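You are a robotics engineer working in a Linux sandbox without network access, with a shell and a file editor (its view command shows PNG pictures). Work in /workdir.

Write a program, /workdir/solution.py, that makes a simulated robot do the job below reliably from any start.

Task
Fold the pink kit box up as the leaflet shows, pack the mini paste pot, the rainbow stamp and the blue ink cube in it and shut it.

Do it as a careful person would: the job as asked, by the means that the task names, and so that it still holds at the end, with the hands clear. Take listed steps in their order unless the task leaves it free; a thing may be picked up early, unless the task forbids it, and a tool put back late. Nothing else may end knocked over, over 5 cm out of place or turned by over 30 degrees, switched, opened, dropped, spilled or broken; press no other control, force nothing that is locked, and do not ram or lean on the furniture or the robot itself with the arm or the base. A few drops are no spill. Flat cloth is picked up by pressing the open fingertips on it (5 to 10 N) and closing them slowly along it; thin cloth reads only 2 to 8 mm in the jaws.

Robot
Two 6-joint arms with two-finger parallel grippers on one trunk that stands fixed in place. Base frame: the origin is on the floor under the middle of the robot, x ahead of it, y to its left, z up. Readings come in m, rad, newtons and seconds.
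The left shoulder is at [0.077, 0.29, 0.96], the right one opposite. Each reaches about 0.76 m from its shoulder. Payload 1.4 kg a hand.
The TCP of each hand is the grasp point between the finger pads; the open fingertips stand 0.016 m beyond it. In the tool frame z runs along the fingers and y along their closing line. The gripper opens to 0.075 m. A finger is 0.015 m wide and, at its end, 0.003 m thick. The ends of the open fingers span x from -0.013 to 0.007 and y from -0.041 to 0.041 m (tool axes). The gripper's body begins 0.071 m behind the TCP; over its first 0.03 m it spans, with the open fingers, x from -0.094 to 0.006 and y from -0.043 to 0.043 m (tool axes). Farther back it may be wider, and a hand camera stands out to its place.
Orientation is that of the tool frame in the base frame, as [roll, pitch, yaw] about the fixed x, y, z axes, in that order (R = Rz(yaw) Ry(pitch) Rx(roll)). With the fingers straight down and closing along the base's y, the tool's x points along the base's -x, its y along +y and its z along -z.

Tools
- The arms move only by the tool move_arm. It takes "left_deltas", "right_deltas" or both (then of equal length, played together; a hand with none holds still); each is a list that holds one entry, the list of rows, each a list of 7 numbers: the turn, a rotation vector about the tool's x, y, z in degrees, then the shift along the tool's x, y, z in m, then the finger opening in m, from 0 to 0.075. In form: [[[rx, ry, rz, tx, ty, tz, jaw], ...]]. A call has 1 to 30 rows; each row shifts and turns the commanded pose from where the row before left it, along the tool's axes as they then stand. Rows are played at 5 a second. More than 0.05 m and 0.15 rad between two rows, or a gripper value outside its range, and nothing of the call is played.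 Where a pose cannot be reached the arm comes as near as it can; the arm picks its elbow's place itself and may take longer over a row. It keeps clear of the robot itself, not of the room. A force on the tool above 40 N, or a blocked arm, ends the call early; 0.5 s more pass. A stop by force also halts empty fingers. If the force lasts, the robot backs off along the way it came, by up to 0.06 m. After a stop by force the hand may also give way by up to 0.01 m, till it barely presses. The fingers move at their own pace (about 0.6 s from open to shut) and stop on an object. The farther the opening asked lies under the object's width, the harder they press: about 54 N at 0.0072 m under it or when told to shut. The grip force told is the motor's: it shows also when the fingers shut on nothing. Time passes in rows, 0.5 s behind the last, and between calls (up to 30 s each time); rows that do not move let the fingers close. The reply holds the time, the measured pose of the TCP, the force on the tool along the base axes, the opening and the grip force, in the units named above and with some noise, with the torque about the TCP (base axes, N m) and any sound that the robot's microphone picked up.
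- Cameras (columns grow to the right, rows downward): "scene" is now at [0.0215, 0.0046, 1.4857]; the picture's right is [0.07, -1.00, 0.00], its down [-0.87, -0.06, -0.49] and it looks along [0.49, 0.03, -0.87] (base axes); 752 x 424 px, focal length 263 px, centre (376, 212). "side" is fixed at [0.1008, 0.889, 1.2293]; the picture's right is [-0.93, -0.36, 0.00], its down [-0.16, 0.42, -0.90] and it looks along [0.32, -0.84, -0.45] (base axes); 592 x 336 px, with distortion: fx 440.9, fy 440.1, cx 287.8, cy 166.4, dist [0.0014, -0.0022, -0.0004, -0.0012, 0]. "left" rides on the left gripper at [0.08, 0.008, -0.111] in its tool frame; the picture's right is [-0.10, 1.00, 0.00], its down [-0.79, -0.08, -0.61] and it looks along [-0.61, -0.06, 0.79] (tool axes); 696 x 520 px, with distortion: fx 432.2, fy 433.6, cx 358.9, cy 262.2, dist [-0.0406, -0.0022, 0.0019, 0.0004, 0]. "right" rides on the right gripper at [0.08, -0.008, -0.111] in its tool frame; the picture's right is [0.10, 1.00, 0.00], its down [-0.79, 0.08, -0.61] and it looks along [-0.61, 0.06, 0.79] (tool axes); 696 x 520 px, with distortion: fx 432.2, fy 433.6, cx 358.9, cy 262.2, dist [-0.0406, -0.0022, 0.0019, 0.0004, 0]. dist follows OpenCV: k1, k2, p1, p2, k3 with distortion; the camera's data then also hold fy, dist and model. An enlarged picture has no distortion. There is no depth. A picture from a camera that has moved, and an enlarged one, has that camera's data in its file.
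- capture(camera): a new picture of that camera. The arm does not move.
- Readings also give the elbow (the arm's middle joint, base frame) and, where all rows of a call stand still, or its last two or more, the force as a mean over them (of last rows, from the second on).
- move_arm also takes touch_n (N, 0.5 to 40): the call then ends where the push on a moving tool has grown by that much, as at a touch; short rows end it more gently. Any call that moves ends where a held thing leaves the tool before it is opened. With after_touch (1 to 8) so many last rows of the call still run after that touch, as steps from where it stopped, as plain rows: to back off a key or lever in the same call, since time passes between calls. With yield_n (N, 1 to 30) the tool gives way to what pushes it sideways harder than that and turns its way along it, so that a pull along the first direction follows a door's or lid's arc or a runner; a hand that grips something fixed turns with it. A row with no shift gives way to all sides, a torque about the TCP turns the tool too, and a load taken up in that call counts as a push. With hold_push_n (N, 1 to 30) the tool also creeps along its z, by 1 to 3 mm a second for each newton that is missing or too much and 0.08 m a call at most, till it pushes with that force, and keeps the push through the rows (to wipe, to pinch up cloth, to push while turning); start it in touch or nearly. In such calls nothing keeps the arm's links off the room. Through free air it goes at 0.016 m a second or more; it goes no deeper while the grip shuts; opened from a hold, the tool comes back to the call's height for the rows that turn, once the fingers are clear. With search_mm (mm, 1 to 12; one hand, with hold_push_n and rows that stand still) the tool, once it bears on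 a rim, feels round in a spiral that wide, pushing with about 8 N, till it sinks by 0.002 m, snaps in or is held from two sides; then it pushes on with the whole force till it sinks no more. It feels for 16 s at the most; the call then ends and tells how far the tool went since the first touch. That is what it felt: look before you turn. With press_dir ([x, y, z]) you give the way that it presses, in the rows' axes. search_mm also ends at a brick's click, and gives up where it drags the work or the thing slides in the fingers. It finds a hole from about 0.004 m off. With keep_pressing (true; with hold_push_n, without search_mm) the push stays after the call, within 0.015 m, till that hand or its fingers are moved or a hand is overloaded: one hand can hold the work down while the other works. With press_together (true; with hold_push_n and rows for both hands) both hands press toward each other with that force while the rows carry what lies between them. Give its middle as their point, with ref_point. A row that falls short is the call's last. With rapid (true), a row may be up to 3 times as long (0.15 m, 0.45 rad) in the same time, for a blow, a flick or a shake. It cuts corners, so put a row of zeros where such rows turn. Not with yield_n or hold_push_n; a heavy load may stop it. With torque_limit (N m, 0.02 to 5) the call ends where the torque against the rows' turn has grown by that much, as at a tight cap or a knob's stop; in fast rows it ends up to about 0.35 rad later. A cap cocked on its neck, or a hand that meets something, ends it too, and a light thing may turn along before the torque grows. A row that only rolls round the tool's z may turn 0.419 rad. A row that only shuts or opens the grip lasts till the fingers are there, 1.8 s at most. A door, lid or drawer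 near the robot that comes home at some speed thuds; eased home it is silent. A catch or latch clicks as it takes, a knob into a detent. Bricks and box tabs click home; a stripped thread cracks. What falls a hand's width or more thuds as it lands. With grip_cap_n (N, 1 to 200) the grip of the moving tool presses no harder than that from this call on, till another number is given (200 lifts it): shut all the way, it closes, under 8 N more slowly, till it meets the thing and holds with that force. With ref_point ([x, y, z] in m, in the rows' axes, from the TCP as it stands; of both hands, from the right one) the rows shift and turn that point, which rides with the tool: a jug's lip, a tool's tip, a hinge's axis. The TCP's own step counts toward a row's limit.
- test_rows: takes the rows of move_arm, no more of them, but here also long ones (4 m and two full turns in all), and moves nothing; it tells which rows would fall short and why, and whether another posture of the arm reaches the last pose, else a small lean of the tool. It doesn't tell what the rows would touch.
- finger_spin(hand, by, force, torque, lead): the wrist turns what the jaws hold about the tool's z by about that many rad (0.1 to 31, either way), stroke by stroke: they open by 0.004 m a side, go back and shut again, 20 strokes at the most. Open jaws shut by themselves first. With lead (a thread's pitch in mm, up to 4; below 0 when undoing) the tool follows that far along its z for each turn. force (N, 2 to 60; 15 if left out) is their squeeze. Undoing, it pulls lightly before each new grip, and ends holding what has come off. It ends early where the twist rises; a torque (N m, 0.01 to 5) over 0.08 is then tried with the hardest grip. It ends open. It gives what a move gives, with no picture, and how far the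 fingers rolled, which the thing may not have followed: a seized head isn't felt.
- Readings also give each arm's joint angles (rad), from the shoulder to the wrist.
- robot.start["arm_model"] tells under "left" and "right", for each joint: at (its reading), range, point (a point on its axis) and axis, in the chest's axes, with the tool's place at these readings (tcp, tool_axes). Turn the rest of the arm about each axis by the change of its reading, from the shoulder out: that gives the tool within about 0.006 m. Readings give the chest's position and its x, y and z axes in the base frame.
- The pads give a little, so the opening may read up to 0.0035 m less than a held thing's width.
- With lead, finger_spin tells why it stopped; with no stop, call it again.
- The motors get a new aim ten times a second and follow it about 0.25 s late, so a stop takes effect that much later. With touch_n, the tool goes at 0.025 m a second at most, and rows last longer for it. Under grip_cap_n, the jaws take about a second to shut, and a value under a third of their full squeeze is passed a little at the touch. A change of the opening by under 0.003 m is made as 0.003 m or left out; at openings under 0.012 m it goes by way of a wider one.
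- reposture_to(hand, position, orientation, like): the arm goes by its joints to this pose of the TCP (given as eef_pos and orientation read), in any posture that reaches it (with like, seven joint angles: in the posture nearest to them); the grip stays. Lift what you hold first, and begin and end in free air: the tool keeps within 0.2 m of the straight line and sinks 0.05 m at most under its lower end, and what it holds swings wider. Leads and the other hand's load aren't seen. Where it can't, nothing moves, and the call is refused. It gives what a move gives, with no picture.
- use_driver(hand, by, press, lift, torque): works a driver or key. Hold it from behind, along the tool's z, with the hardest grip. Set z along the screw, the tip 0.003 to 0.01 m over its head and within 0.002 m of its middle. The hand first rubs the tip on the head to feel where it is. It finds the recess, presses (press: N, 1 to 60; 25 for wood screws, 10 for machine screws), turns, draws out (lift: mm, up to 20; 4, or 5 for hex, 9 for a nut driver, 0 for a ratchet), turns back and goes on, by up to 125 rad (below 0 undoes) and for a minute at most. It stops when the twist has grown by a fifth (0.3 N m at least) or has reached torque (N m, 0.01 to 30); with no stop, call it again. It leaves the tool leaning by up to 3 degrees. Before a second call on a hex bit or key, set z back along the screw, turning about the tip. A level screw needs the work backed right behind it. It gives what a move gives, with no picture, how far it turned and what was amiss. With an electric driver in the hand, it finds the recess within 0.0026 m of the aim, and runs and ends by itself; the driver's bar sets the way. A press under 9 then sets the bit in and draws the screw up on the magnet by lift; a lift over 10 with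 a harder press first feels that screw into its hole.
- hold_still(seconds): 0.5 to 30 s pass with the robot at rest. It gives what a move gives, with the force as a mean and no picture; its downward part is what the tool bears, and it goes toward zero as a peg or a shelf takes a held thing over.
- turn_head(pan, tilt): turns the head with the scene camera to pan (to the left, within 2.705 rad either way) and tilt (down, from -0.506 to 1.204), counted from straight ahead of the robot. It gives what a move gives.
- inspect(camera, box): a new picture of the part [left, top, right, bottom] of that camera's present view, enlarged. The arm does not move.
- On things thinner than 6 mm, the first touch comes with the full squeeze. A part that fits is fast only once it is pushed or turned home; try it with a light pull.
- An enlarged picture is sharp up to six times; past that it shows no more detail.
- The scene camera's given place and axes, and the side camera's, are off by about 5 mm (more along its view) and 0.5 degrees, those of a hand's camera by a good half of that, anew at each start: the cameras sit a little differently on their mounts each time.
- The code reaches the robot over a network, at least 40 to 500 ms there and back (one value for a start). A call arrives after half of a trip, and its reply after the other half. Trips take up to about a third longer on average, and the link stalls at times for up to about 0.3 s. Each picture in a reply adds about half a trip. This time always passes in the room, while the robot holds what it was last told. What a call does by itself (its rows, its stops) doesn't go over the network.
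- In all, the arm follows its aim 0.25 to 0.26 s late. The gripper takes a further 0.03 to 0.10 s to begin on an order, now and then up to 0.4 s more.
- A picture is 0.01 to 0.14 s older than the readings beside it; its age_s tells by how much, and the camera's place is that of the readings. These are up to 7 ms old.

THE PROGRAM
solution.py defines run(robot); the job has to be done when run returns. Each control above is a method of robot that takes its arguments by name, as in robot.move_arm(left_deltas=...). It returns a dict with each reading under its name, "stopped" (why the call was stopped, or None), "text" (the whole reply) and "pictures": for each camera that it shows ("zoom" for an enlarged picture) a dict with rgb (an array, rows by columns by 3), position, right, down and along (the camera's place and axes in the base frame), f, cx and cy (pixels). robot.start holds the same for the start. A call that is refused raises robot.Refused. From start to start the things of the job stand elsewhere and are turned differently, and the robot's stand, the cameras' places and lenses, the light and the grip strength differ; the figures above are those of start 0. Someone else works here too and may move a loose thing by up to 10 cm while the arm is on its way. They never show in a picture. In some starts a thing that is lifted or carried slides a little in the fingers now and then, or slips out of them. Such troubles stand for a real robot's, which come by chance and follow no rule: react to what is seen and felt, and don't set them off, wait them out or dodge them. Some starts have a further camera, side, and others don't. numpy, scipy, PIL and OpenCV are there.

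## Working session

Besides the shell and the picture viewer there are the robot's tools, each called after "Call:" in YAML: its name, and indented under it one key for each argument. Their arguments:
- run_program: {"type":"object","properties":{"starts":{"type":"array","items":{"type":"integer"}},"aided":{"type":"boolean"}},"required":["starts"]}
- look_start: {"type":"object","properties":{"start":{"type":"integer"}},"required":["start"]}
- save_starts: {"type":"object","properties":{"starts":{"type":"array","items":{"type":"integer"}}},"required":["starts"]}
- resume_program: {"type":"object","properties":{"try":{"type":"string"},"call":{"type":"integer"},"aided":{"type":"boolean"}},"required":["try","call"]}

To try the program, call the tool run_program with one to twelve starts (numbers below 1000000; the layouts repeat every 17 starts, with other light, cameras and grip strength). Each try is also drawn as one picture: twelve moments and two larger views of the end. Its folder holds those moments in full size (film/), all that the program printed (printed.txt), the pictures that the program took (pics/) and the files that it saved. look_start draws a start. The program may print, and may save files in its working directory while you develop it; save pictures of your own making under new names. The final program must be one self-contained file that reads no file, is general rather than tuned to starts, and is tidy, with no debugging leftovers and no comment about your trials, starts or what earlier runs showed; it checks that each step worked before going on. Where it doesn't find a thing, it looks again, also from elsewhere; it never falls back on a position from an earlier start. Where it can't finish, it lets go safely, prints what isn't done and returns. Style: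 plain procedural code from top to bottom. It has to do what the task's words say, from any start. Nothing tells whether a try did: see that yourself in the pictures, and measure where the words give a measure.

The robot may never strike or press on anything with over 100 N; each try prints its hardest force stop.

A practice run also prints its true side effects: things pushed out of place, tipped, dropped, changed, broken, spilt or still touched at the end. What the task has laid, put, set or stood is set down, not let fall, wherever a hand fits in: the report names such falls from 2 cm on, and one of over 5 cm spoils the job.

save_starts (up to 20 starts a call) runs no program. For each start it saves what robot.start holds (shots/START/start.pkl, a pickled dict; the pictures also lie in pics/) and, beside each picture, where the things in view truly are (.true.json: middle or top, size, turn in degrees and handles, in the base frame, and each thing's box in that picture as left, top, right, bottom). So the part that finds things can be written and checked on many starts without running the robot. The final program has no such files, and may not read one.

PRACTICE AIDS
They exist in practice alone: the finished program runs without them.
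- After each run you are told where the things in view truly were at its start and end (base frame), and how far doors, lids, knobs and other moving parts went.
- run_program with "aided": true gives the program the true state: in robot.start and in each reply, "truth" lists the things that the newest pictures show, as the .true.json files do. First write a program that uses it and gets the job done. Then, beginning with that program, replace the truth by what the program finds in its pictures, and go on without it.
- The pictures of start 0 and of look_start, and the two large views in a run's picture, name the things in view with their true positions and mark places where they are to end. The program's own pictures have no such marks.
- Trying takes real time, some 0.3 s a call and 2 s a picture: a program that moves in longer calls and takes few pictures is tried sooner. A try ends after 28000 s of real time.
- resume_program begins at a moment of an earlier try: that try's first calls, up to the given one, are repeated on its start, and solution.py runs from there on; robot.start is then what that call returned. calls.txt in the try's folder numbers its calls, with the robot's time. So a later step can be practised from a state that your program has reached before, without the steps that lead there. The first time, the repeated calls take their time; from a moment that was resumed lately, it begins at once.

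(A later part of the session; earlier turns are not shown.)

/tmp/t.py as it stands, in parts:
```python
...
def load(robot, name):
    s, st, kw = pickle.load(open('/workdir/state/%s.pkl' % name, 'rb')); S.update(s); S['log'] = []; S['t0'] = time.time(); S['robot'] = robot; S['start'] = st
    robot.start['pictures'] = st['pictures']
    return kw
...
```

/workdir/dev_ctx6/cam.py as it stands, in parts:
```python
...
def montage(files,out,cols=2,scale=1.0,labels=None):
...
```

```bash
cd /workdir; cut -c1-190 data/log_5.txt | grep -v "^draw" | sed 's/ | box//' 
```

```text
cal 8 0.74 [ 0.4 -0.1  0.  -0.8  0.8  1.8  0.1 -0.6] [-2.1  1.8 -2.3]
cal 16 1.04 [-0.3  0.2 -0.1  2.  -1.5 -0.4 -0.3 -1.1] [ 7.6 -1.4 -5.1]
OK calibrated 42  73s
place 0.38 0.05 24.0
== clear the blue ink cube
move blue ink cube right 0.0 0.0 [ 0.44 -0.26]
grip 1 1 0 F 1 -1 6 g35 [0.432, 0.108, 0.739] 0.0 t0
down -2 -1 3 F 1 0 -1 g35 [0.432, 0.108, 0.739] 0.0 t0
OK clear the blue ink cube 64  102s
== start the sides
lift inf
lift 1.768
slide left 0.037 0.04 24.0 0.012
lift 1.777
up 3 2 2 F 2 0 2 g40 ls=73 [0.392, 0.111, 0.739] 0.0 t0
deep -2 -3 -5 F 2 0 0 g40 ls=64 [0.392, 0.111, 0.739] 0.0 t0
shut 0 0 0 F 0 1 2 g1 ls=69 [0.393, 0.11, 0.739] 1.0 t0
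placed -1 -1 1 F 0 0 -1 g1 ls=74 rs=1 [0.381, 0.047, 0.739] 24.0 t0
prefold right side right left side 2.661 60
raised -11 -6 -9 F 1 1 3 g1 bw=13 ls=37 rbe=1 rlidw=28 rs=53 [0.41, 0.059, 0.803] 24.0 t53
down -1 -1 0 F 0 0 0 g1 ls=74 rbe=1 rs=27 [0.381, 0.045, 0.739] 23.0 t0
bend 114
bent -2 -1 0 F 0 0 -5 g1 ls=114 rbe=1 rs=27 [0.381, 0.045, 0.739] 23.0 t0
OK start the sides 133 ls=64 rs=31 rlw=12 270s
== fold the right side
side right side 140 3.271 left 24
over -1 -5 4 F 0 2 1 g30 ls=64 rbe=1 rlidw=12 rs=27 [0.38, 0.045, 0.739] 24.0 t0
captured 0 0 0 F 0 0 -1 g1 ls=63 rbe=1 rlidw=12 rs=49 [0.377, 0.045, 0.74] 24.0 t1
bend 144
bent -5 -1 0 F 6 -1 -9 g1 ls=63 rbe=-5 rfe=-5 rs=144 [0.377, 0.045, 0.739] 24.0 t0
OK fold the right side 162 ls=63 rs=81 rlw=12 320s
== fold the left side
side left side 140 0.571 left 0
over 1 -1 1 F 1 0 -1 g30 ls=63 rbe=-1 rfe=-1 rs=80 [0.38, 0.043, 0.739] 24.0 t0
captured 0 0 0 F 1 1 -1 g1 ls=64 rbe=-1 rfe=-1 rs=80 [0.38, 0.044, 0.739] 24.0 t0
bend 144
bent -1 0 -1 F 1 0 -4 g1 lbe=-5 lfe=-4 ls=143 rbe=-1 rfe=-1 rs=80 [0.379, 0.043, 0.739] 24.0 t0
OK fold the left side 184 ls=81 rs=80 rlw=12 362s
== fold the right front ear
sweep right front ear right 2.419
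end 3 2 2 F 0 1 0 g0 lbe=-1 lfe=-1 ls=80 rbe=-1 rfe=145 rs=74 wt=1 [0.38, 0.044, 0.739] 24.0 t0
borne 0 1 1 F 0 0 0 g0 lbe=-1 lfe=-1 ls=80 rbe=-1 rfe=142 rs=74 wt=1 [0.38, 0.044, 0.739] 24.0 t0
OK fold the right front ear 211 ls=80 rs=80 rfe=81 rlw=12 402s
== fold the right back ear
sweep right back ear left 1.833
end 6 1 1 F 0 -1 -2 g0 lbe=-1 lfe=-1 ls=80 rbe=155 rfe=83 rs=76 wt=1 [0.38, 0.044, 0.739] 24.0 t0
borne 1 -1 2 F 0 0 0 g0 lbe=-1 lfe=-1 ls=80 rbe=148 rfe=83 rs=76 wt=1 [0.38, 0.044, 0.739] 24.0 t0
OK fold the right back ear 234 ls=80 rs=74 rfe=83 rbe=85 rlw=12 439s
== fold the left front ear
sweep left front ear right 1.766
end -5 -39 -9 F -1 8 -5 g0 iw=1 lbe=-1 lfe=20 ls=95 rbe=85 rfe=83 rs=75 wt=1 [0.38, 0.044, 0.739] 24.0 t0
borne 8 -3 0 F 1 -1 5 g0 iw=1 lbe=-1 ls=129 rbe=85 rfe=83 rs=75 [0.38, 0.044, 0.739] 24.0 t0
== fold the left front ear
sweep left front ear right 1.592
end -8 -3 -5 F 0 0 0 g0 bw=1 iw=1 lbe=-1 lfe=154 ls=80 rbe=85 rfe=83 rs=75 [0.38, 0.044, 0.739] 24.0 t0
borne 0 -1 -3 F 0 -1 4 g0 bw=1 iw=1 lbe=-1 lfe=141 ls=79 rbe=85 rfe=83 rs=75 [0.38, 0.044, 0.739] 24.0 t0
OK fold the left front ear 283 ls=77 lfe=81 rs=75 rfe=83 rbe=85 rlw=12 517s
== fold the left back ear
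sweep left back ear left 4.807
end -1 -3 1 F 0 0 0 g0 bw=1 iw=1 lbe=148 lfe=81 ls=72 rbe=85 rfe=83 rs=75 [0.38, 0.044, 0.739] 24.0 t0
borne 4 -2 -1 F 0 2 4 g0 bw=1 iw=1 lbe=143 lfe=81 ls=72 rbe=85 rfe=83 rs=75 [0.38, 0.044, 0.739] 24.0 t0
OK fold the left back ear 307 ls=72 lfe=81 lbe=81 rs=75 rfe=83 rbe=85 rlw=12 554s
== roll the front wall
hold left side right 0.24
held 0 0 0 F -1 -1 3 g1 iw=1 lbe=83 lfe=81 ls=72 rbe=85 rfe=83 rs=75 [0.38, 0.044, 0.739] 24.0 t0
raised -1 0 -1 F -1 -2 -1 g1 bw=-11 fw=47 iw=1 lbe=83 lfe=80 ls=72 rbe=85 rfe=82 rs=75 [0.391, 0.02, 0.801] 25.0 t47
down 0 0 1 F 0 0 0 g1 bw=-1 fw=23 iw=1 lbe=83 lfe=80 ls=72 rbe=85 rfe=82 rs=75 [0.381, 0.043, 0.74] 24.0 t0
roll the inner wall right 0.50
squeeze the front wall right 0.02
brace left 0.98
held 0 0 0 F 0 0 1 g1 bw=-2 fw=23 lbe=83 lfe=80 llidw=-1 ls=72 lid=2 rbe=85 rfe=82 rs=75 [0.381, 0.045, 0.74] 24.0 t0
up -4 0 -5 F 0 1 0 g0 bw=-1 fw=72 iw=4 lbe=83 lfe=84 llidw=-1 ls=75 rbe=85 rfe=84 rs=75 wt=4 [0.38, 0.045, 0.742] 25.0 t2
braced 0 1 0 F 0 0 -13 g1 bw=-1 fw=72 iw=3 lbe=83 lfe=89 llidw=-1 ls=91 rbe=85 rfe=84 rs=75 wt=4 [0.38, 0.045, 0.741] 25.0 t1
borne -4 -4 -2 F 2 -1 -1 g0 fw=89 iw=62 lbe=83 lfe=90 ls=90 rbe=85 rfe=90 rs=90 wt=98 [0.38, 0.045, 0.739] 25.0 t0
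off 1 -1 -4 F 0 0 1 g0 fw=50 iw=34 lbe=83 lfe=88 llidw=-1 ls=90 rbe=85 rfe=84 rs=86 wt=58 [0.38, 0.045, 0.739] 25.0 t0
at -1 0 -1 F 0 -1 0 g70 fw=50 iw=34 lbe=83 lfe=88 llidw=-1 ls=90 rbe=85 rfe=84 rs=86 wt=58 [0.38, 0.045, 0.739] 25.0 t0
up -4 -1 -6 F -1 3 0 g70 fw=90 iw=34 lbe=83 lfe=90 ls=90 rbe=85 rfe=95 rs=85 wt=55 [0.38, 0.045, 0.74] 25.0 t0
squeezed -5 2 1 F 0 2 -3 g15 fw=90 iw=73 lbe=83 lfe=90 ls=90 rbe=85 rfe=90 rs=90 wt=91 [0.38, 0.047, 0.739] 26.0 t0
shut -3 -1 1 F -1 3 -3 g6 fw=90 iw=106 lbe=83 lfe=90 ls=90 rbe=85 rfe=90 rs=89 wt=74 [0.381, 0.048, 0.739] 26.0 t0
down 0 -1 -4 F 0 0 -20 g6 fw=90 iw=104 lbe=83 lfe=90 ls=90 rbe=85 rfe=90 rs=89 wt=76 [0.381, 0.048, 0.739] 26.0 t0
open 0 -2 0 F 0 0 1 g20 fw=90 iw=105 lbe=83 lfe=90 ls=90 rbe=85 rfe=90 rs=89 wt=73 [0.381, 0.048, 0.74] 26.0 t0
OK roll the front wall 398 fw=90 wt=73 iw=105 ls=90 lfe=90 lbe=83 rs=90 rfe=90 rbe=85 rlw=12 736s
== refold the right back ear
hold front wall right 0.0
held 0 0 0 F 1 0 4 g6 bw=-4 fw=90 iw=107 lbe=83 lfe=90 ls=89 rbe=85 rfe=90 rs=89 wt=74 [0.381, 0.049, 0.741] 26.0 t1
sweep right back ear left 2.11
end 4 -1 2 F 0 1 1 g0 bw=-4 fw=90 iw=107 lbe=83 lfe=90 ls=89 rbe=172 rfe=90 rs=89 wt=74 [0.381, 0.048, 0.741] 26.0 t1
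borne 1 -1 0 F 0 0 0 g0 bw=-4 fw=90 iw=107 lbe=83 lfe=90 ls=89 rbe=168 rfe=90 rs=89 wt=74 [0.381, 0.048, 0.741] 26.0 t1
OK refold the right back ear 431 fw=90 wt=74 iw=107 bw=-4 l=2 ls=89 lfe=90 lbe=83 rs=89 rfe=90 rbe=99 rlw=12 796s
== refold the left back ear
sweep left back ear left 0.318
end -2 -1 -1 F -1 -1 -1 g0 bw=-4 fw=90 iw=107 lbe=172 lfe=90 ls=89 rbe=99 rfe=90 rs=89 wt=74 [0.383, 0.048, 0.741] 26.0 t1
borne 0 0 -3 F 0 2 4 g0 bw=-4 fw=90 iw=107 lbe=168 lfe=90 ls=89 rbe=99 rfe=90 rs=89 wt=74 [0.383, 0.048, 0.741] 26.0 t1
OK refold the left back ear 449 fw=90 wt=73 iw=107 bw=-4 l=2 ls=89 lfe=90 lbe=99 rs=89 rfe=90 rbe=99 rlw=12 853s
== fold the right lid wing
shown 2 -2 -1 F 0 1 0 g6 fw=90 iw=107 lbe=99 lfe=90 ls=89 rbe=99 rfe=90 rs=89 wt=73 [0.381, 0.029, 0.787] 25.0 t34
held 0 0 0 F -1 1 0 g1 fw=90 iw=108 lfe=90 ls=89 rbe=99 rfe=90 rlidw=11 rs=89 wt=73 [0.382, 0.028, 0.786] 25.0 t34
turned 6 -1 5 F 0 0 0 g1 fw=90 iw=108 lfe=90 llidw=-1 ls=89 lid=18 lidflap=-20 rfe=90 rlidw=159 rs=89 wt=73 [0.381, 0.031, 0.739] 27.0 t0
OK fold the right lid wing 475 fw=90 wt=72 iw=108 bw=29 l=7 ls=89 lfe=90 lbe=99 rs=89 rfe=90 rbe=99 rlw=93 956s
== fold the left lid wing
shown 1 -3 -2 F 0 0 0 g6 bw=23 fw=90 iw=108 lbe=99 lfe=90 ls=89 rbe=99 rfe=90 rs=89 wt=72 [0.381, 0.028, 0.777] 25.0 t26
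held 0 0 0 F -4 2 5 g1 fw=90 iw=108 lfe=90 ls=89 lid=4 lidflap=-9 rbe=99 rfe=90 rs=89 wt=72 [0.381, 0.027, 0.777] 25.0 t27
turned 1 0 0 F 1 0 3 g1 fw=90 iw=109 lfe=90 llidw=161 ls=89 lid=15 lidflap=-18 rfe=90 rlidw=93 rs=89 wt=72 [0.381, 0.028, 0.739] 25.0 t0
OK fold the left lid wing 498 fw=90 wt=71 iw=109 bw=24 l=7 ls=89 lfe=90 lbe=99 llw=93 rs=89 rfe=90 rbe=99 rlw=93 1053s
== fold the flap
shown 0 -2 -2 F 0 0 1 g6 bw=23 fw=90 iw=109 lbe=99 lfe=90 ls=89 rbe=99 rfe=90 rs=89 wt=71 [0.38, 0.028, 0.778] 25.0 t28
held 0 0 0 F -6 4 6 g1 fw=90 iw=109 lfe=90 llidw=93 ls=89 lid=5 lidflap=-9 rfe=90 rlidw=93 rs=89 wt=71 [0.381, 0.028, 0.779] 25.0 t28
turned -1 -1 -3 F 0 0 2 g1 fw=90 iw=110 lfe=90 llidw=93 ls=89 lid=7 lidflap=114 rfe=90 rlidw=93 rs=89 wt=71 [0.382, 0.027, 0.739] 5.0 t0
OK fold the flap 528 fw=52 wt=52 iw=60 bw=22 l=4 f=61 ls=86 lfe=85 lbe=99 llw=93 rs=89 rfe=85 rbe=99 rlw=93 1137s
== pack the mini paste pot
move mini paste pot right 0.564 0.0 [0.35 0.03]
grip 1 2 1 F 0 1 5 g42 bw=24 fw=52 iw=60 lbe=98 lfe=85 ls=86 lidflap=61 rbe=98 rfe=85 rs=86 wt=52 [0.387, -0.006, 0.739] 5.0 t0
down 1 1 6 F 0 1 -3 g40 bw=24 fw=52 iw=60 lbe=98 lfe=85 ls=86 rbe=98 rfe=85 rs=86 wt=52 [0.387, -0.006, 0.739] 5.0 t0
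OK pack the mini paste pot 553 fw=52 wt=52 iw=60 bw=24 l=4 f=61 ls=86 lfe=85 lbe=98 llw=93 rs=86 rfe=85 rbe=98 rlw=93 1166s
== pack the rainbow stamp
move rainbow stamp right 0.975 6.0 [ 0.36 -0.04]
pack the rainbow stamp: the rainbow stamp lies 52 mm from where it was expected
== pack the rainbow stamp
move rainbow stamp right 0.624 0.0 [ 0.36 -0.04]
grip 0 -1 -3 F 0 0 1 g35 fw=52 iw=60 lfe=85 ls=86 lidflap=61 rfe=85 rs=86 wt=52 [0.387, -0.006, 0.739] 5.0 t0
down 0 -2 -1 F 0 0 1 g35 bw=24 fw=52 iw=60 lbe=98 lfe=85 ls=86 rbe=98 rfe=85 rs=86 wt=52 [0.387, -0.006, 0.739] 5.0 t0
OK pack the rainbow stamp 583 fw=52 wt=52 iw=60 bw=24 l=4 f=61 ls=86 lfe=85 lbe=98 llw=93 rs=86 rfe=85 rbe=98 rlw=93 1194s
== pack the blue ink cube
move blue ink cube right 0.624 0.0 [ 0.42 -0.03]
grip -1 1 -1 F 0 0 -3 g35 fw=52 iw=60 lfe=85 ls=86 lidflap=61 rfe=85 rs=86 wt=52 [0.387, -0.006, 0.739] 5.0 t0
down 0 0 2 F 0 0 -1 g35 bw=24 fw=52 iw=60 lbe=98 lfe=85 ls=86 rbe=98 rfe=85 rs=86 wt=52 [0.387, -0.006, 0.739] 5.0 t0
OK pack the blue ink cube 604 fw=52 wt=52 iw=60 bw=24 l=4 f=61 ls=86 lfe=85 lbe=98 llw=93 rs=86 rfe=85 rbe=98 rlw=93 1215s
== shut the lid
shut the lid left 2.08
hold the tray right 0.00
held 0 0 0 F 9 2 -33 g6 bw=24 fw=90 iw=163 lbe=98 lfe=110 ls=92 rbe=98 rfe=90 rs=88 wt=-63 [0.387, -0.006, 0.739] 5.0 t0
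rise -2 0 -1 F 0 -1 -1 g0 fw=89 iw=152 lfe=107 llidw=93 ls=92 lid=23 lidflap=61 rfe=90 rlidw=93 rs=87 wt=-47 [0.387, -0.006, 0.739] 5.0 t0
fall -2 -1 0 F 0 -1 -1 g0 bw=91 iw=89 lbe=98 lfe=89 llidw=93 ls=91 lid=35 lidflap=61 rbe=98 rlidw=93 rs=86 [0.387, -0.006, 0.739] 5.0 t0
fall -1 0 -1 F 0 -1 -1 g0 bw=91 iw=89 lbe=98 lfe=89 llidw=93 ls=91 lid=48 lidflap=61 rbe=98 rlidw=93 rs=86 [0.387, -0.006, 0.739] 5.0 t0
fall 0 0 1 F 0 -1 -1 g0 bw=91 iw=89 lfe=89 llidw=93 ls=91 lid=61 lidflap=61 rbe=98 rfe=85 rlidw=93 rs=86 [0.387, -0.006, 0.739] 5.0 t0
shut the lid: the right hand finds no way to tuck the flap in
== shut the lid
shut the lid left 0.58
hold the tray right 0.00
shut the lid: the front wall lies 35 mm from where it was expected
TROUBLE shut the lid ['do_job', 'ensure']
saved trouble at call 655
```

```bash
cd /workdir; for s in 6 1 10; do echo "#### $s"; cut -c1-190 data/log_$s.txt | grep -v "^draw" | sed 's/ | box//; s/ [a-z]*=-\?[0-4]\b//g' | awk -v s=$s 's!=6 || !/^(over|captured|bent|bend|borne|side|==)/'; done
```

```text
#### 6
cal 8 0.82 [-0.8  0.5 -0.   4.2 -2.8  1.6  0.5 -1. ] [17.8  3.6 -7.3]
cal 16 2.6 [-0.6  0.1 -0.4  4.4 -1.1 -0.8 -0.2 -0.5] [14.6  0.6 -2.8]
OK calibrated 42  85s
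place 0.42 0.05 24.0
move rainbow stamp right 0.3 6.0 [ 0.34 -0.22]
grip -1 -1 -4 F 0 -1 3 g34 [0.473, 0.143, 0.739] 0.0 t0
down -4 0 -2 F 0 0 2 g34 [0.473, 0.143, 0.739] 0.0 t0
OK clear the rainbow stamp 67  116s
lift inf
lift 2.399
slide left 0.037 0.04 24.0 0.012
lift 2.408
up 2 1 2 F 3 0 1 g40 ls=72 [0.438, 0.147, 0.739] -1.0 t0
deep -2 2 -1 F 2 1 -1 g40 ls=68 [0.438, 0.147, 0.739] -1.0 t0
shut 0 0 0 F 1 -1 1 g1 ls=69 [0.438, 0.147, 0.739] -1.0 t0
placed 1 2 -1 F -1 -3 3 g1 ls=73 [0.421, 0.054, 0.739] 24.0 t0
prefold right side right left side 1.257 68
raised -17 -9 -8 F 2 1 0 g1 bw=15 ls=35 rlidw=29 rs=55 [0.455, 0.068, 0.81] 24.0 t58
down 2 1 0 F 0 0 0 g1 ls=74 rs=29 [0.423, 0.054, 0.739] 24.0 t0
OK start the sides 139 ls=66 rs=35 rlw=14 297s
OK fold the right side 170 ls=66 rs=81 rlw=14 349s
OK fold the left side 194 ls=81 rs=80 rlw=14 393s
sweep right front ear right 3.135
end 10 3 5 F -1 0 1 g0 ls=81 rs=110 [0.423, 0.052, 0.739] 25.0 t0
OK fold the right front ear 221 ls=81 rs=80 rfe=81 rlw=14 442s
sweep right back ear left 1.646
end 4 0 2 F 0 0 0 g0 ls=81 rbe=148 rs=82 [0.423, 0.052, 0.739] 25.0 t0
OK fold the right back ear 246 ls=81 rs=85 rbe=81 rlw=14 487s
sweep left front ear right 1.694
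end -9 -2 -7 F -1 -1 2 g0 lfe=157 ls=76 rbe=81 rs=80 [0.423, 0.052, 0.739] 25.0 t0
OK fold the left front ear 274 ls=74 lfe=82 rs=80 rbe=81 rlw=14 530s
sweep left back ear left 3.322
end -2 -3 2 F 0 0 0 g0 lbe=151 lfe=82 ls=71 rbe=81 rs=80 [0.423, 0.052, 0.739] 25.0 t0
OK fold the left back ear 300 ls=71 lfe=82 lbe=83 rs=80 rbe=81 rlw=14 578s
hold left side right 0.24
held 0 0 0 F 0 -1 2 g1 lbe=83 lfe=82 ls=70 rbe=81 rs=80 [0.424, 0.053, 0.739] 25.0 t0
raised -1 0 -7 F -2 -4 1 g1 fw=29 lbe=83 lfe=82 ls=74 rbe=81 rfe=30 rs=10 wt=5 [0.438, 0.018, 0.785] 20.0 t31
down 6 9 17 F 1 0 -2 g1 bw=10 fw=12 lbe=83 lfe=82 ls=69 rbe=81 rfe=15 rs=36 [0.438, 0.049, 0.754] 20.0 t10
roll the front wall: None right hand out of reach, approached as far as the arm can: row 1 (row 1: the arm can't take that pose from this posture; short by 0.0 m and 0.07 rad)
hold left side right 0.24
roll the front wall: the left side lies 28 mm from where it was expected
TROUBLE roll the front wall ['do_job', 'ensure']
saved trouble at call 330
#### 1
cal 8 0.73 [-0.2  0.2  0.6 -0.3 -0.5 -2.2  0.1 -0.9] [ 2.2 -0.7 -0.9]
cal 16 2.17 [-0.6  0.5  0.9 -5.1 -0.4  1.7 -0.4 -1. ] [-18.5   3.1   2.5]
OK calibrated 43  70s
place 0.38 0.07 24.0
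== start the sides
lift inf
lift inf
slide left 0.039 0.04 12.0 0.012
lift inf
tip the blank up right 1.28
tipped -3 -1 -3 F 0 -1 -3 g0 [0.315, 0.161, 0.792] 0.0 t26
capture 6.287 left 60
over 0 1 0 F 0 0 0 g63 [0.315, 0.161, 0.791] 0.0 t26
captured 0 0 0 F 1 0 2 g2 rs=56 [0.314, 0.161, 0.792] 0.0 t27
bend 132
bent -9 6 -22 F -1 0 1 g2 rs=132 [0.303, 0.168, 0.776] -2.0 t20
hold right side left 0.277
held 0 0 0 F 0 0 1 g1 rs=72 [0.315, 0.159, 0.739] 0.0 t0
placed 0 2 1 F 0 0 0 g1 rs=75 [0.38, 0.072, 0.74] 24.0 t1
prefold left side left right side 1.37 68
start the sides: None right hand out of reach, approached as far as the arm can: row 2 (row 2: the arm would meet the robot's body; short by 0.004 m and 0.017 rad)
TROUBLE None right hand out of reach, approached as far as the arm can: row 3 (row 3: the arm would meet the robot's body; short by 0.009 m and 0.0 rad) ['do_job', 'ensure', 'hands_off', 'le
saved trouble at call 123
#### 10
cal 8 0.94 [-0.5  0.2  0.2 -0.6 -2.1  6.   0.  -0.5] [-0.   6.9 -1. ]
cal 16 4.69 [-0.4 -0.1  1.2 -7.5 -0.4 -2.4 -0.2 -0.6] [-23.8   5.8  -3.1]
OK calibrated 41  73s
place 0.38 0.05 24.0
== clear the mini paste pot
move mini paste pot right 4.638 42.0 [ 0.54 -0.19]
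grip -1 -2 -1 F -1 0 3 g39 [0.334, 0.187, 0.739] 41.0 t0
down 2 -1 2 F 0 0 -1 g39 [0.334, 0.187, 0.739] 41.0 t0
OK clear the mini paste pot 68  99s
== clear the rainbow stamp
move rainbow stamp left 5.47 36.0 [0.56 0.13]
grip 0 1 0 F -1 1 2 g35 [0.334, 0.187, 0.739] 41.0 t0
down 0 -1 0 F 0 0 -1 g35 [0.334, 0.187, 0.739] 41.0 t0
OK clear the rainbow stamp 99  127s
== start the sides
lift inf
lift 1.655
slide left 0.028 0.04 12.0 0.012
lift 1.655
up 17 13 16 F 0 1 -1 g40 [0.312, 0.171, 0.739] 41.0 t0
deep 8 5 4 F 0 1 -1 g40 [0.312, 0.171, 0.739] 41.0 t0
start the sides: the right hand holds nothing of the left side
== start the sides
hold left side left 0.25
start the sides: the left side lies 57 mm from where it was expected
TROUBLE start the sides ['do_job', 'ensure']
saved trouble at call 151
```

```bash
cd /workdir
ls runs/052_start5/pics | sed -n '60,110p' | tr '\n' ' '; ls data | tr '\n' ' '
```

```text
081_right.png 085_zoom.json 085_zoom.png 086_left.json 086_left.png 101_zoom.json 101_zoom.png 107_zoom.json 107_zoom.png 108_right.json 108_right.png 119_scene.json 119_scene.png 121_scene.json 121_scene.png 124_scene.json 124_scene.png 130_scene.json 130_scene.png 132_zoom.json 132_zoom.png 133_left.json 133_left.png 139_scene.json 139_scene.png 147_scene.json 147_scene.png 149_scene.json 149_scene.png 157_zoom.json 157_zoom.png 158_left.json 158_left.png 159_right.json 159_right.png 161_zoom.json 161_zoom.png 162_left.json 162_left.png 175_scene.json 175_scene.png 178_scene.json 178_scene.png 180_scene.json 180_scene.png 188_zoom.json 188_zoom.png 189_left.json 189_left.png 190_right.json 190_right.png d10_0041.pkl d10_0045.pkl d10_0068.pkl d10_0072.pkl d10_0099.pkl d10_0102.pkl d10_0109.pkl d10_0115.pkl d10_0144.pkl d10_0147.pkl d10_0151.pkl d1_0043.pkl d1_0047.pkl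 d1_0061.pkl d1_0065.pkl d1_0076.pkl d1_0079.pkl d1_0098.pkl d1_0101.pkl d1_0115.pkl d5_0042.pkl d5_0046.pkl d5_0064.pkl d5_0068.pkl d5_0081.pkl d5_0087.pkl d5_0110.pkl d5_0133.pkl d5_0136.pkl d5_0162.pkl d5_0165.pkl d5_0184.pkl d5_0190.pkl d5_0211.pkl d5_0215.pkl d5_0234.pkl d5_0238.pkl d5_0260.pkl d5_0264.pkl d5_0283.pkl d5_0287.pkl d5_0307.pkl d5_0310.pkl d5_0329.pkl d5_0332.pkl d5_0343.pkl d5_0363.pkl d5_0398.pkl d5_0401.pkl d5_0417.pkl d5_0431.pkl d5_0435.pkl d5_0449.pkl d5_0452.pkl d5_0456.pkl d5_0475.pkl d5_0478.pkl d5_0483.pkl d5_0498.pkl d5_0501.pkl d5_0505.pkl d5_0528.pkl d5_0531.pkl d5_0553.pkl d5_0556.pkl d5_0560.pkl d5_0563.pkl d5_0583.pkl d5_0586.pkl d5_0604.pkl d5_0608.pkl d5_0623.pkl d5_0639.pkl d5_0646.pkl d5_0649.pkl d5_0655.pkl d6_0042.pkl d6_0046.pkl d6_0067.pkl d6_0071.pkl d6_0084.pkl d6_0090.pkl d6_0116.pkl d6_0139.pkl d6_0142.pkl d6_0170.pkl d6_0173.pkl d6_0194.pkl d6_0200.pkl d6_0221.pkl d6_0225.pkl d6_0246.pkl d6_0250.pkl d6_0274.pkl d6_0278.pkl d6_0300.pkl d6_0303.pkl d6_0322.pkl d6_0326.pkl d6_0330.pkl log_1.txt log_10.txt log_5.txt log_6.txt 
```

```bash
cd /workdir; cat > dev/dumps.py <<'E'
import pickle,cv2,numpy as np,glob
def dump(name):
    d=pickle.load(open(name if '/' in name else '/workdir/data/%s.pkl'%name,'rb'))
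    for p in d['pics']: p['rgb']=cv2.imdecode(p.pop('png'),1)
    return d
E
python3 - <<'E'
import sys; sys.path.insert(0,'dev'); from dumps import *; import cam
ims=[];lab=[]
for n in ('d5_0136','d5_0238','d5_0363','d5_0456'):
    d=dump(n)
    for p in d['pics'][:2]: ims.append(p['rgb'][...,::-1].copy()); lab.append(n+p['camera'])
cam.montage(ims,'/tmp/a.png',2,0.9,lab)
E
```

```text
(no output)
```

View /tmp/a.png

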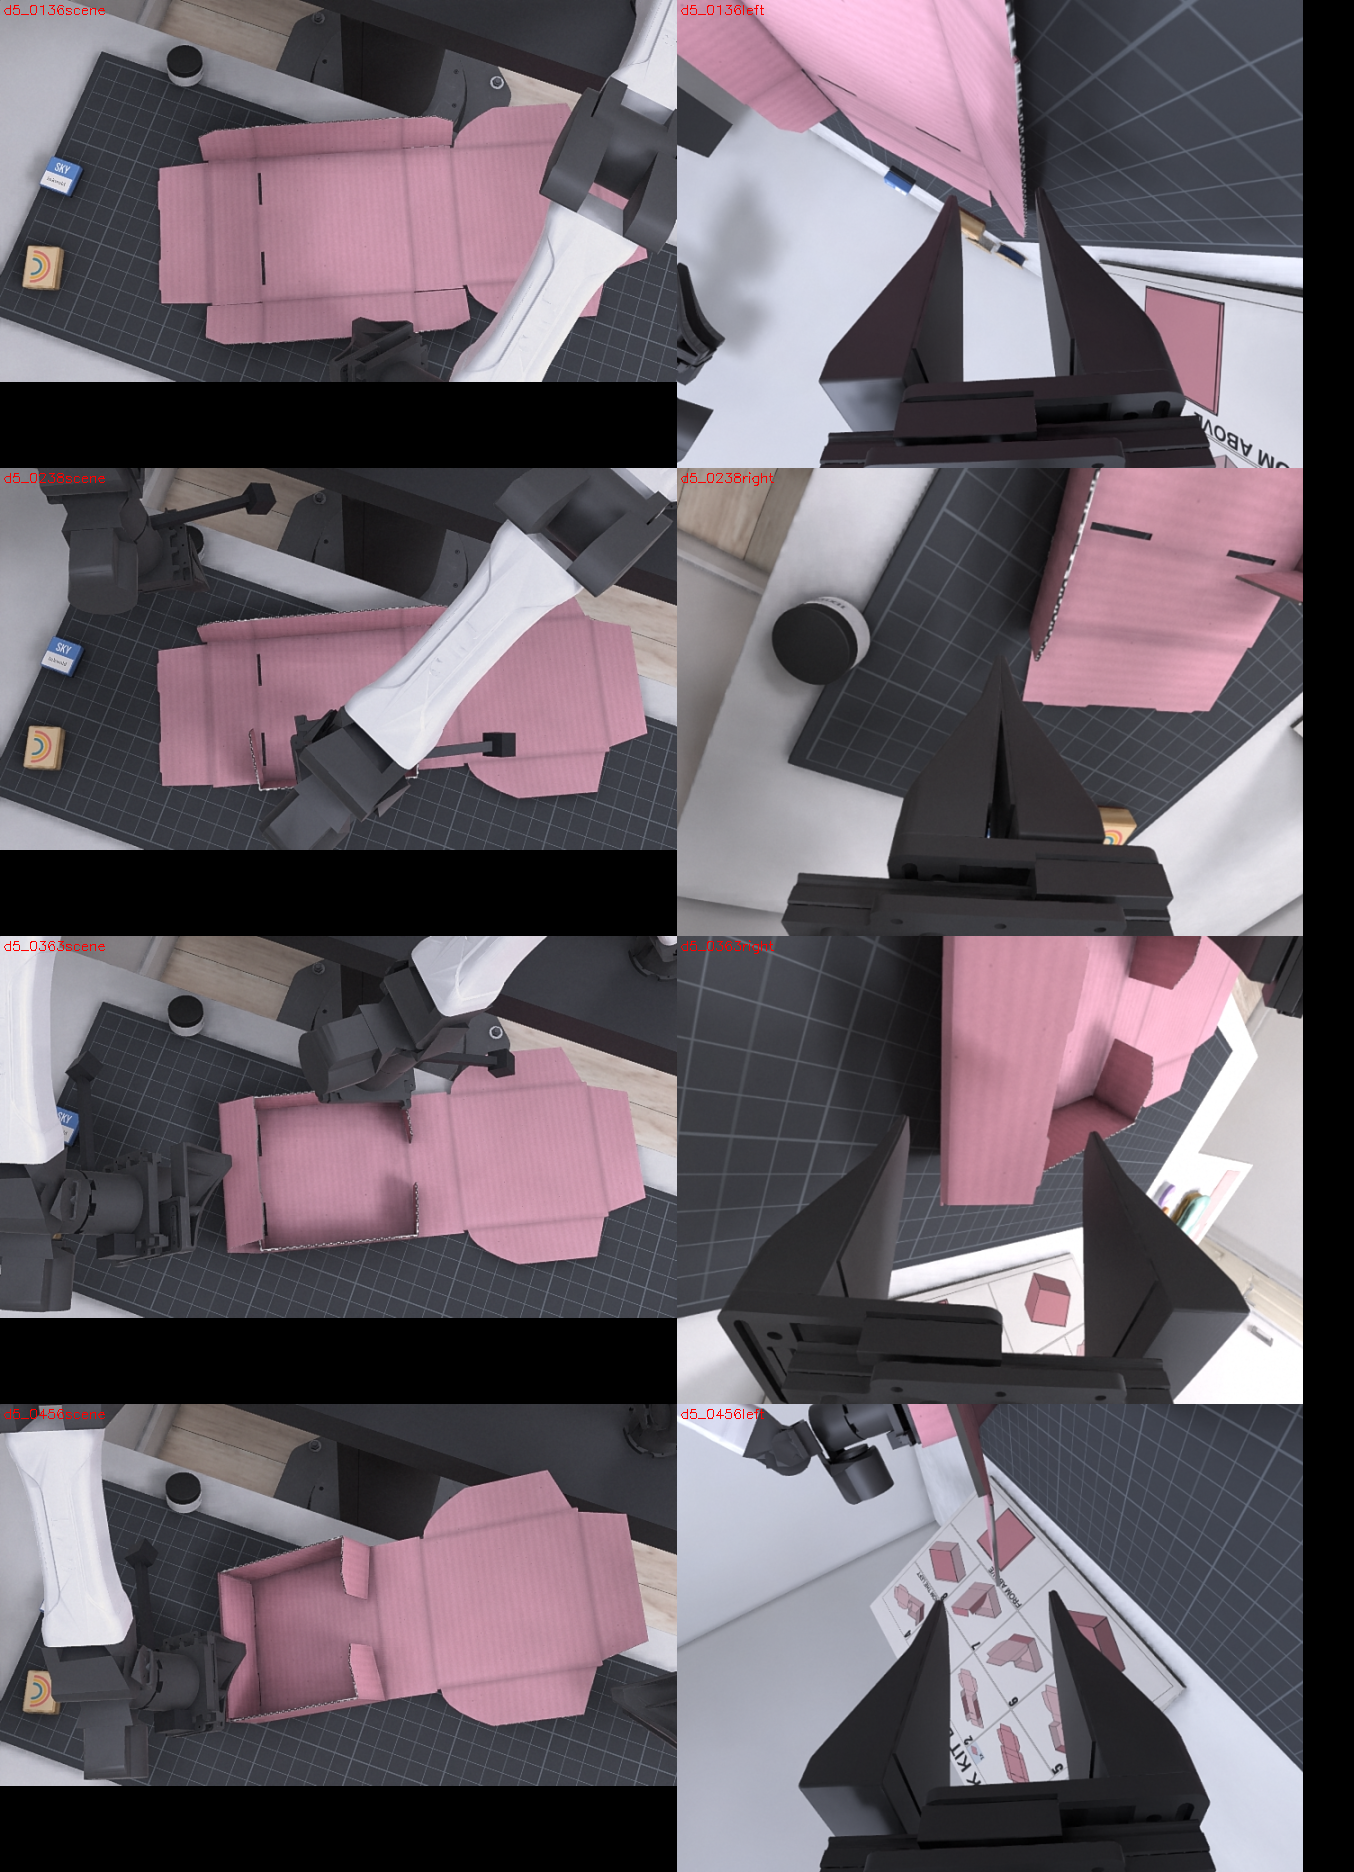

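```bash
cd /workdir && wc -l dev/*.py && cat mk.sh dev/fresh.txt
```

```text
  207 dev/act.py
   39 dev/base0.py
   60 dev/cal0.py
   22 dev/cam.py
   81 dev/core.py
  185 dev/ctl.py
  100 dev/dbg.py
    5 dev/dumps.py
   41 dev/fitcol.py
  148 dev/geo.py
  148 dev/job1.py
   47 dev/job2.py
   60 dev/job3.py
   61 dev/job4.py
   59 dev/job5.py
   28 dev/kin.py
   15 dev/plot.py
    8 dev/shots.py
   58 dev/vis0.py
 1372 total
#!/bin/bash
# usage: mk.sh [outfile] < body
o=${1:-solution.py}
(cat dev/core.py; tail -n +2 dev/vis0.py; cat dev/ctl.py dev/cal0.py dev/geo.py dev/act.py dev/job?.py dev/dbg.py; cat) > $o; python3 -m py_compile $o
def run(robot):
    setup(robot); s = which(robot); sys.stdout = open('/workdir/data/log_%d.txt' % s, 'w', buffering=1); begin(s); S.update(calls=0, dump='d%d' % s, t0=time.time(), scene=dict(robot.start['pictures']['scene']), tries=2)
    try:
        calibrate(S['B']); rest('left'); rest('right'); look(*H); mark('calibrated'); guard(do_job)
    except Exception:
        import traceback; traceback.print_exc(file=sys.stdout)
```

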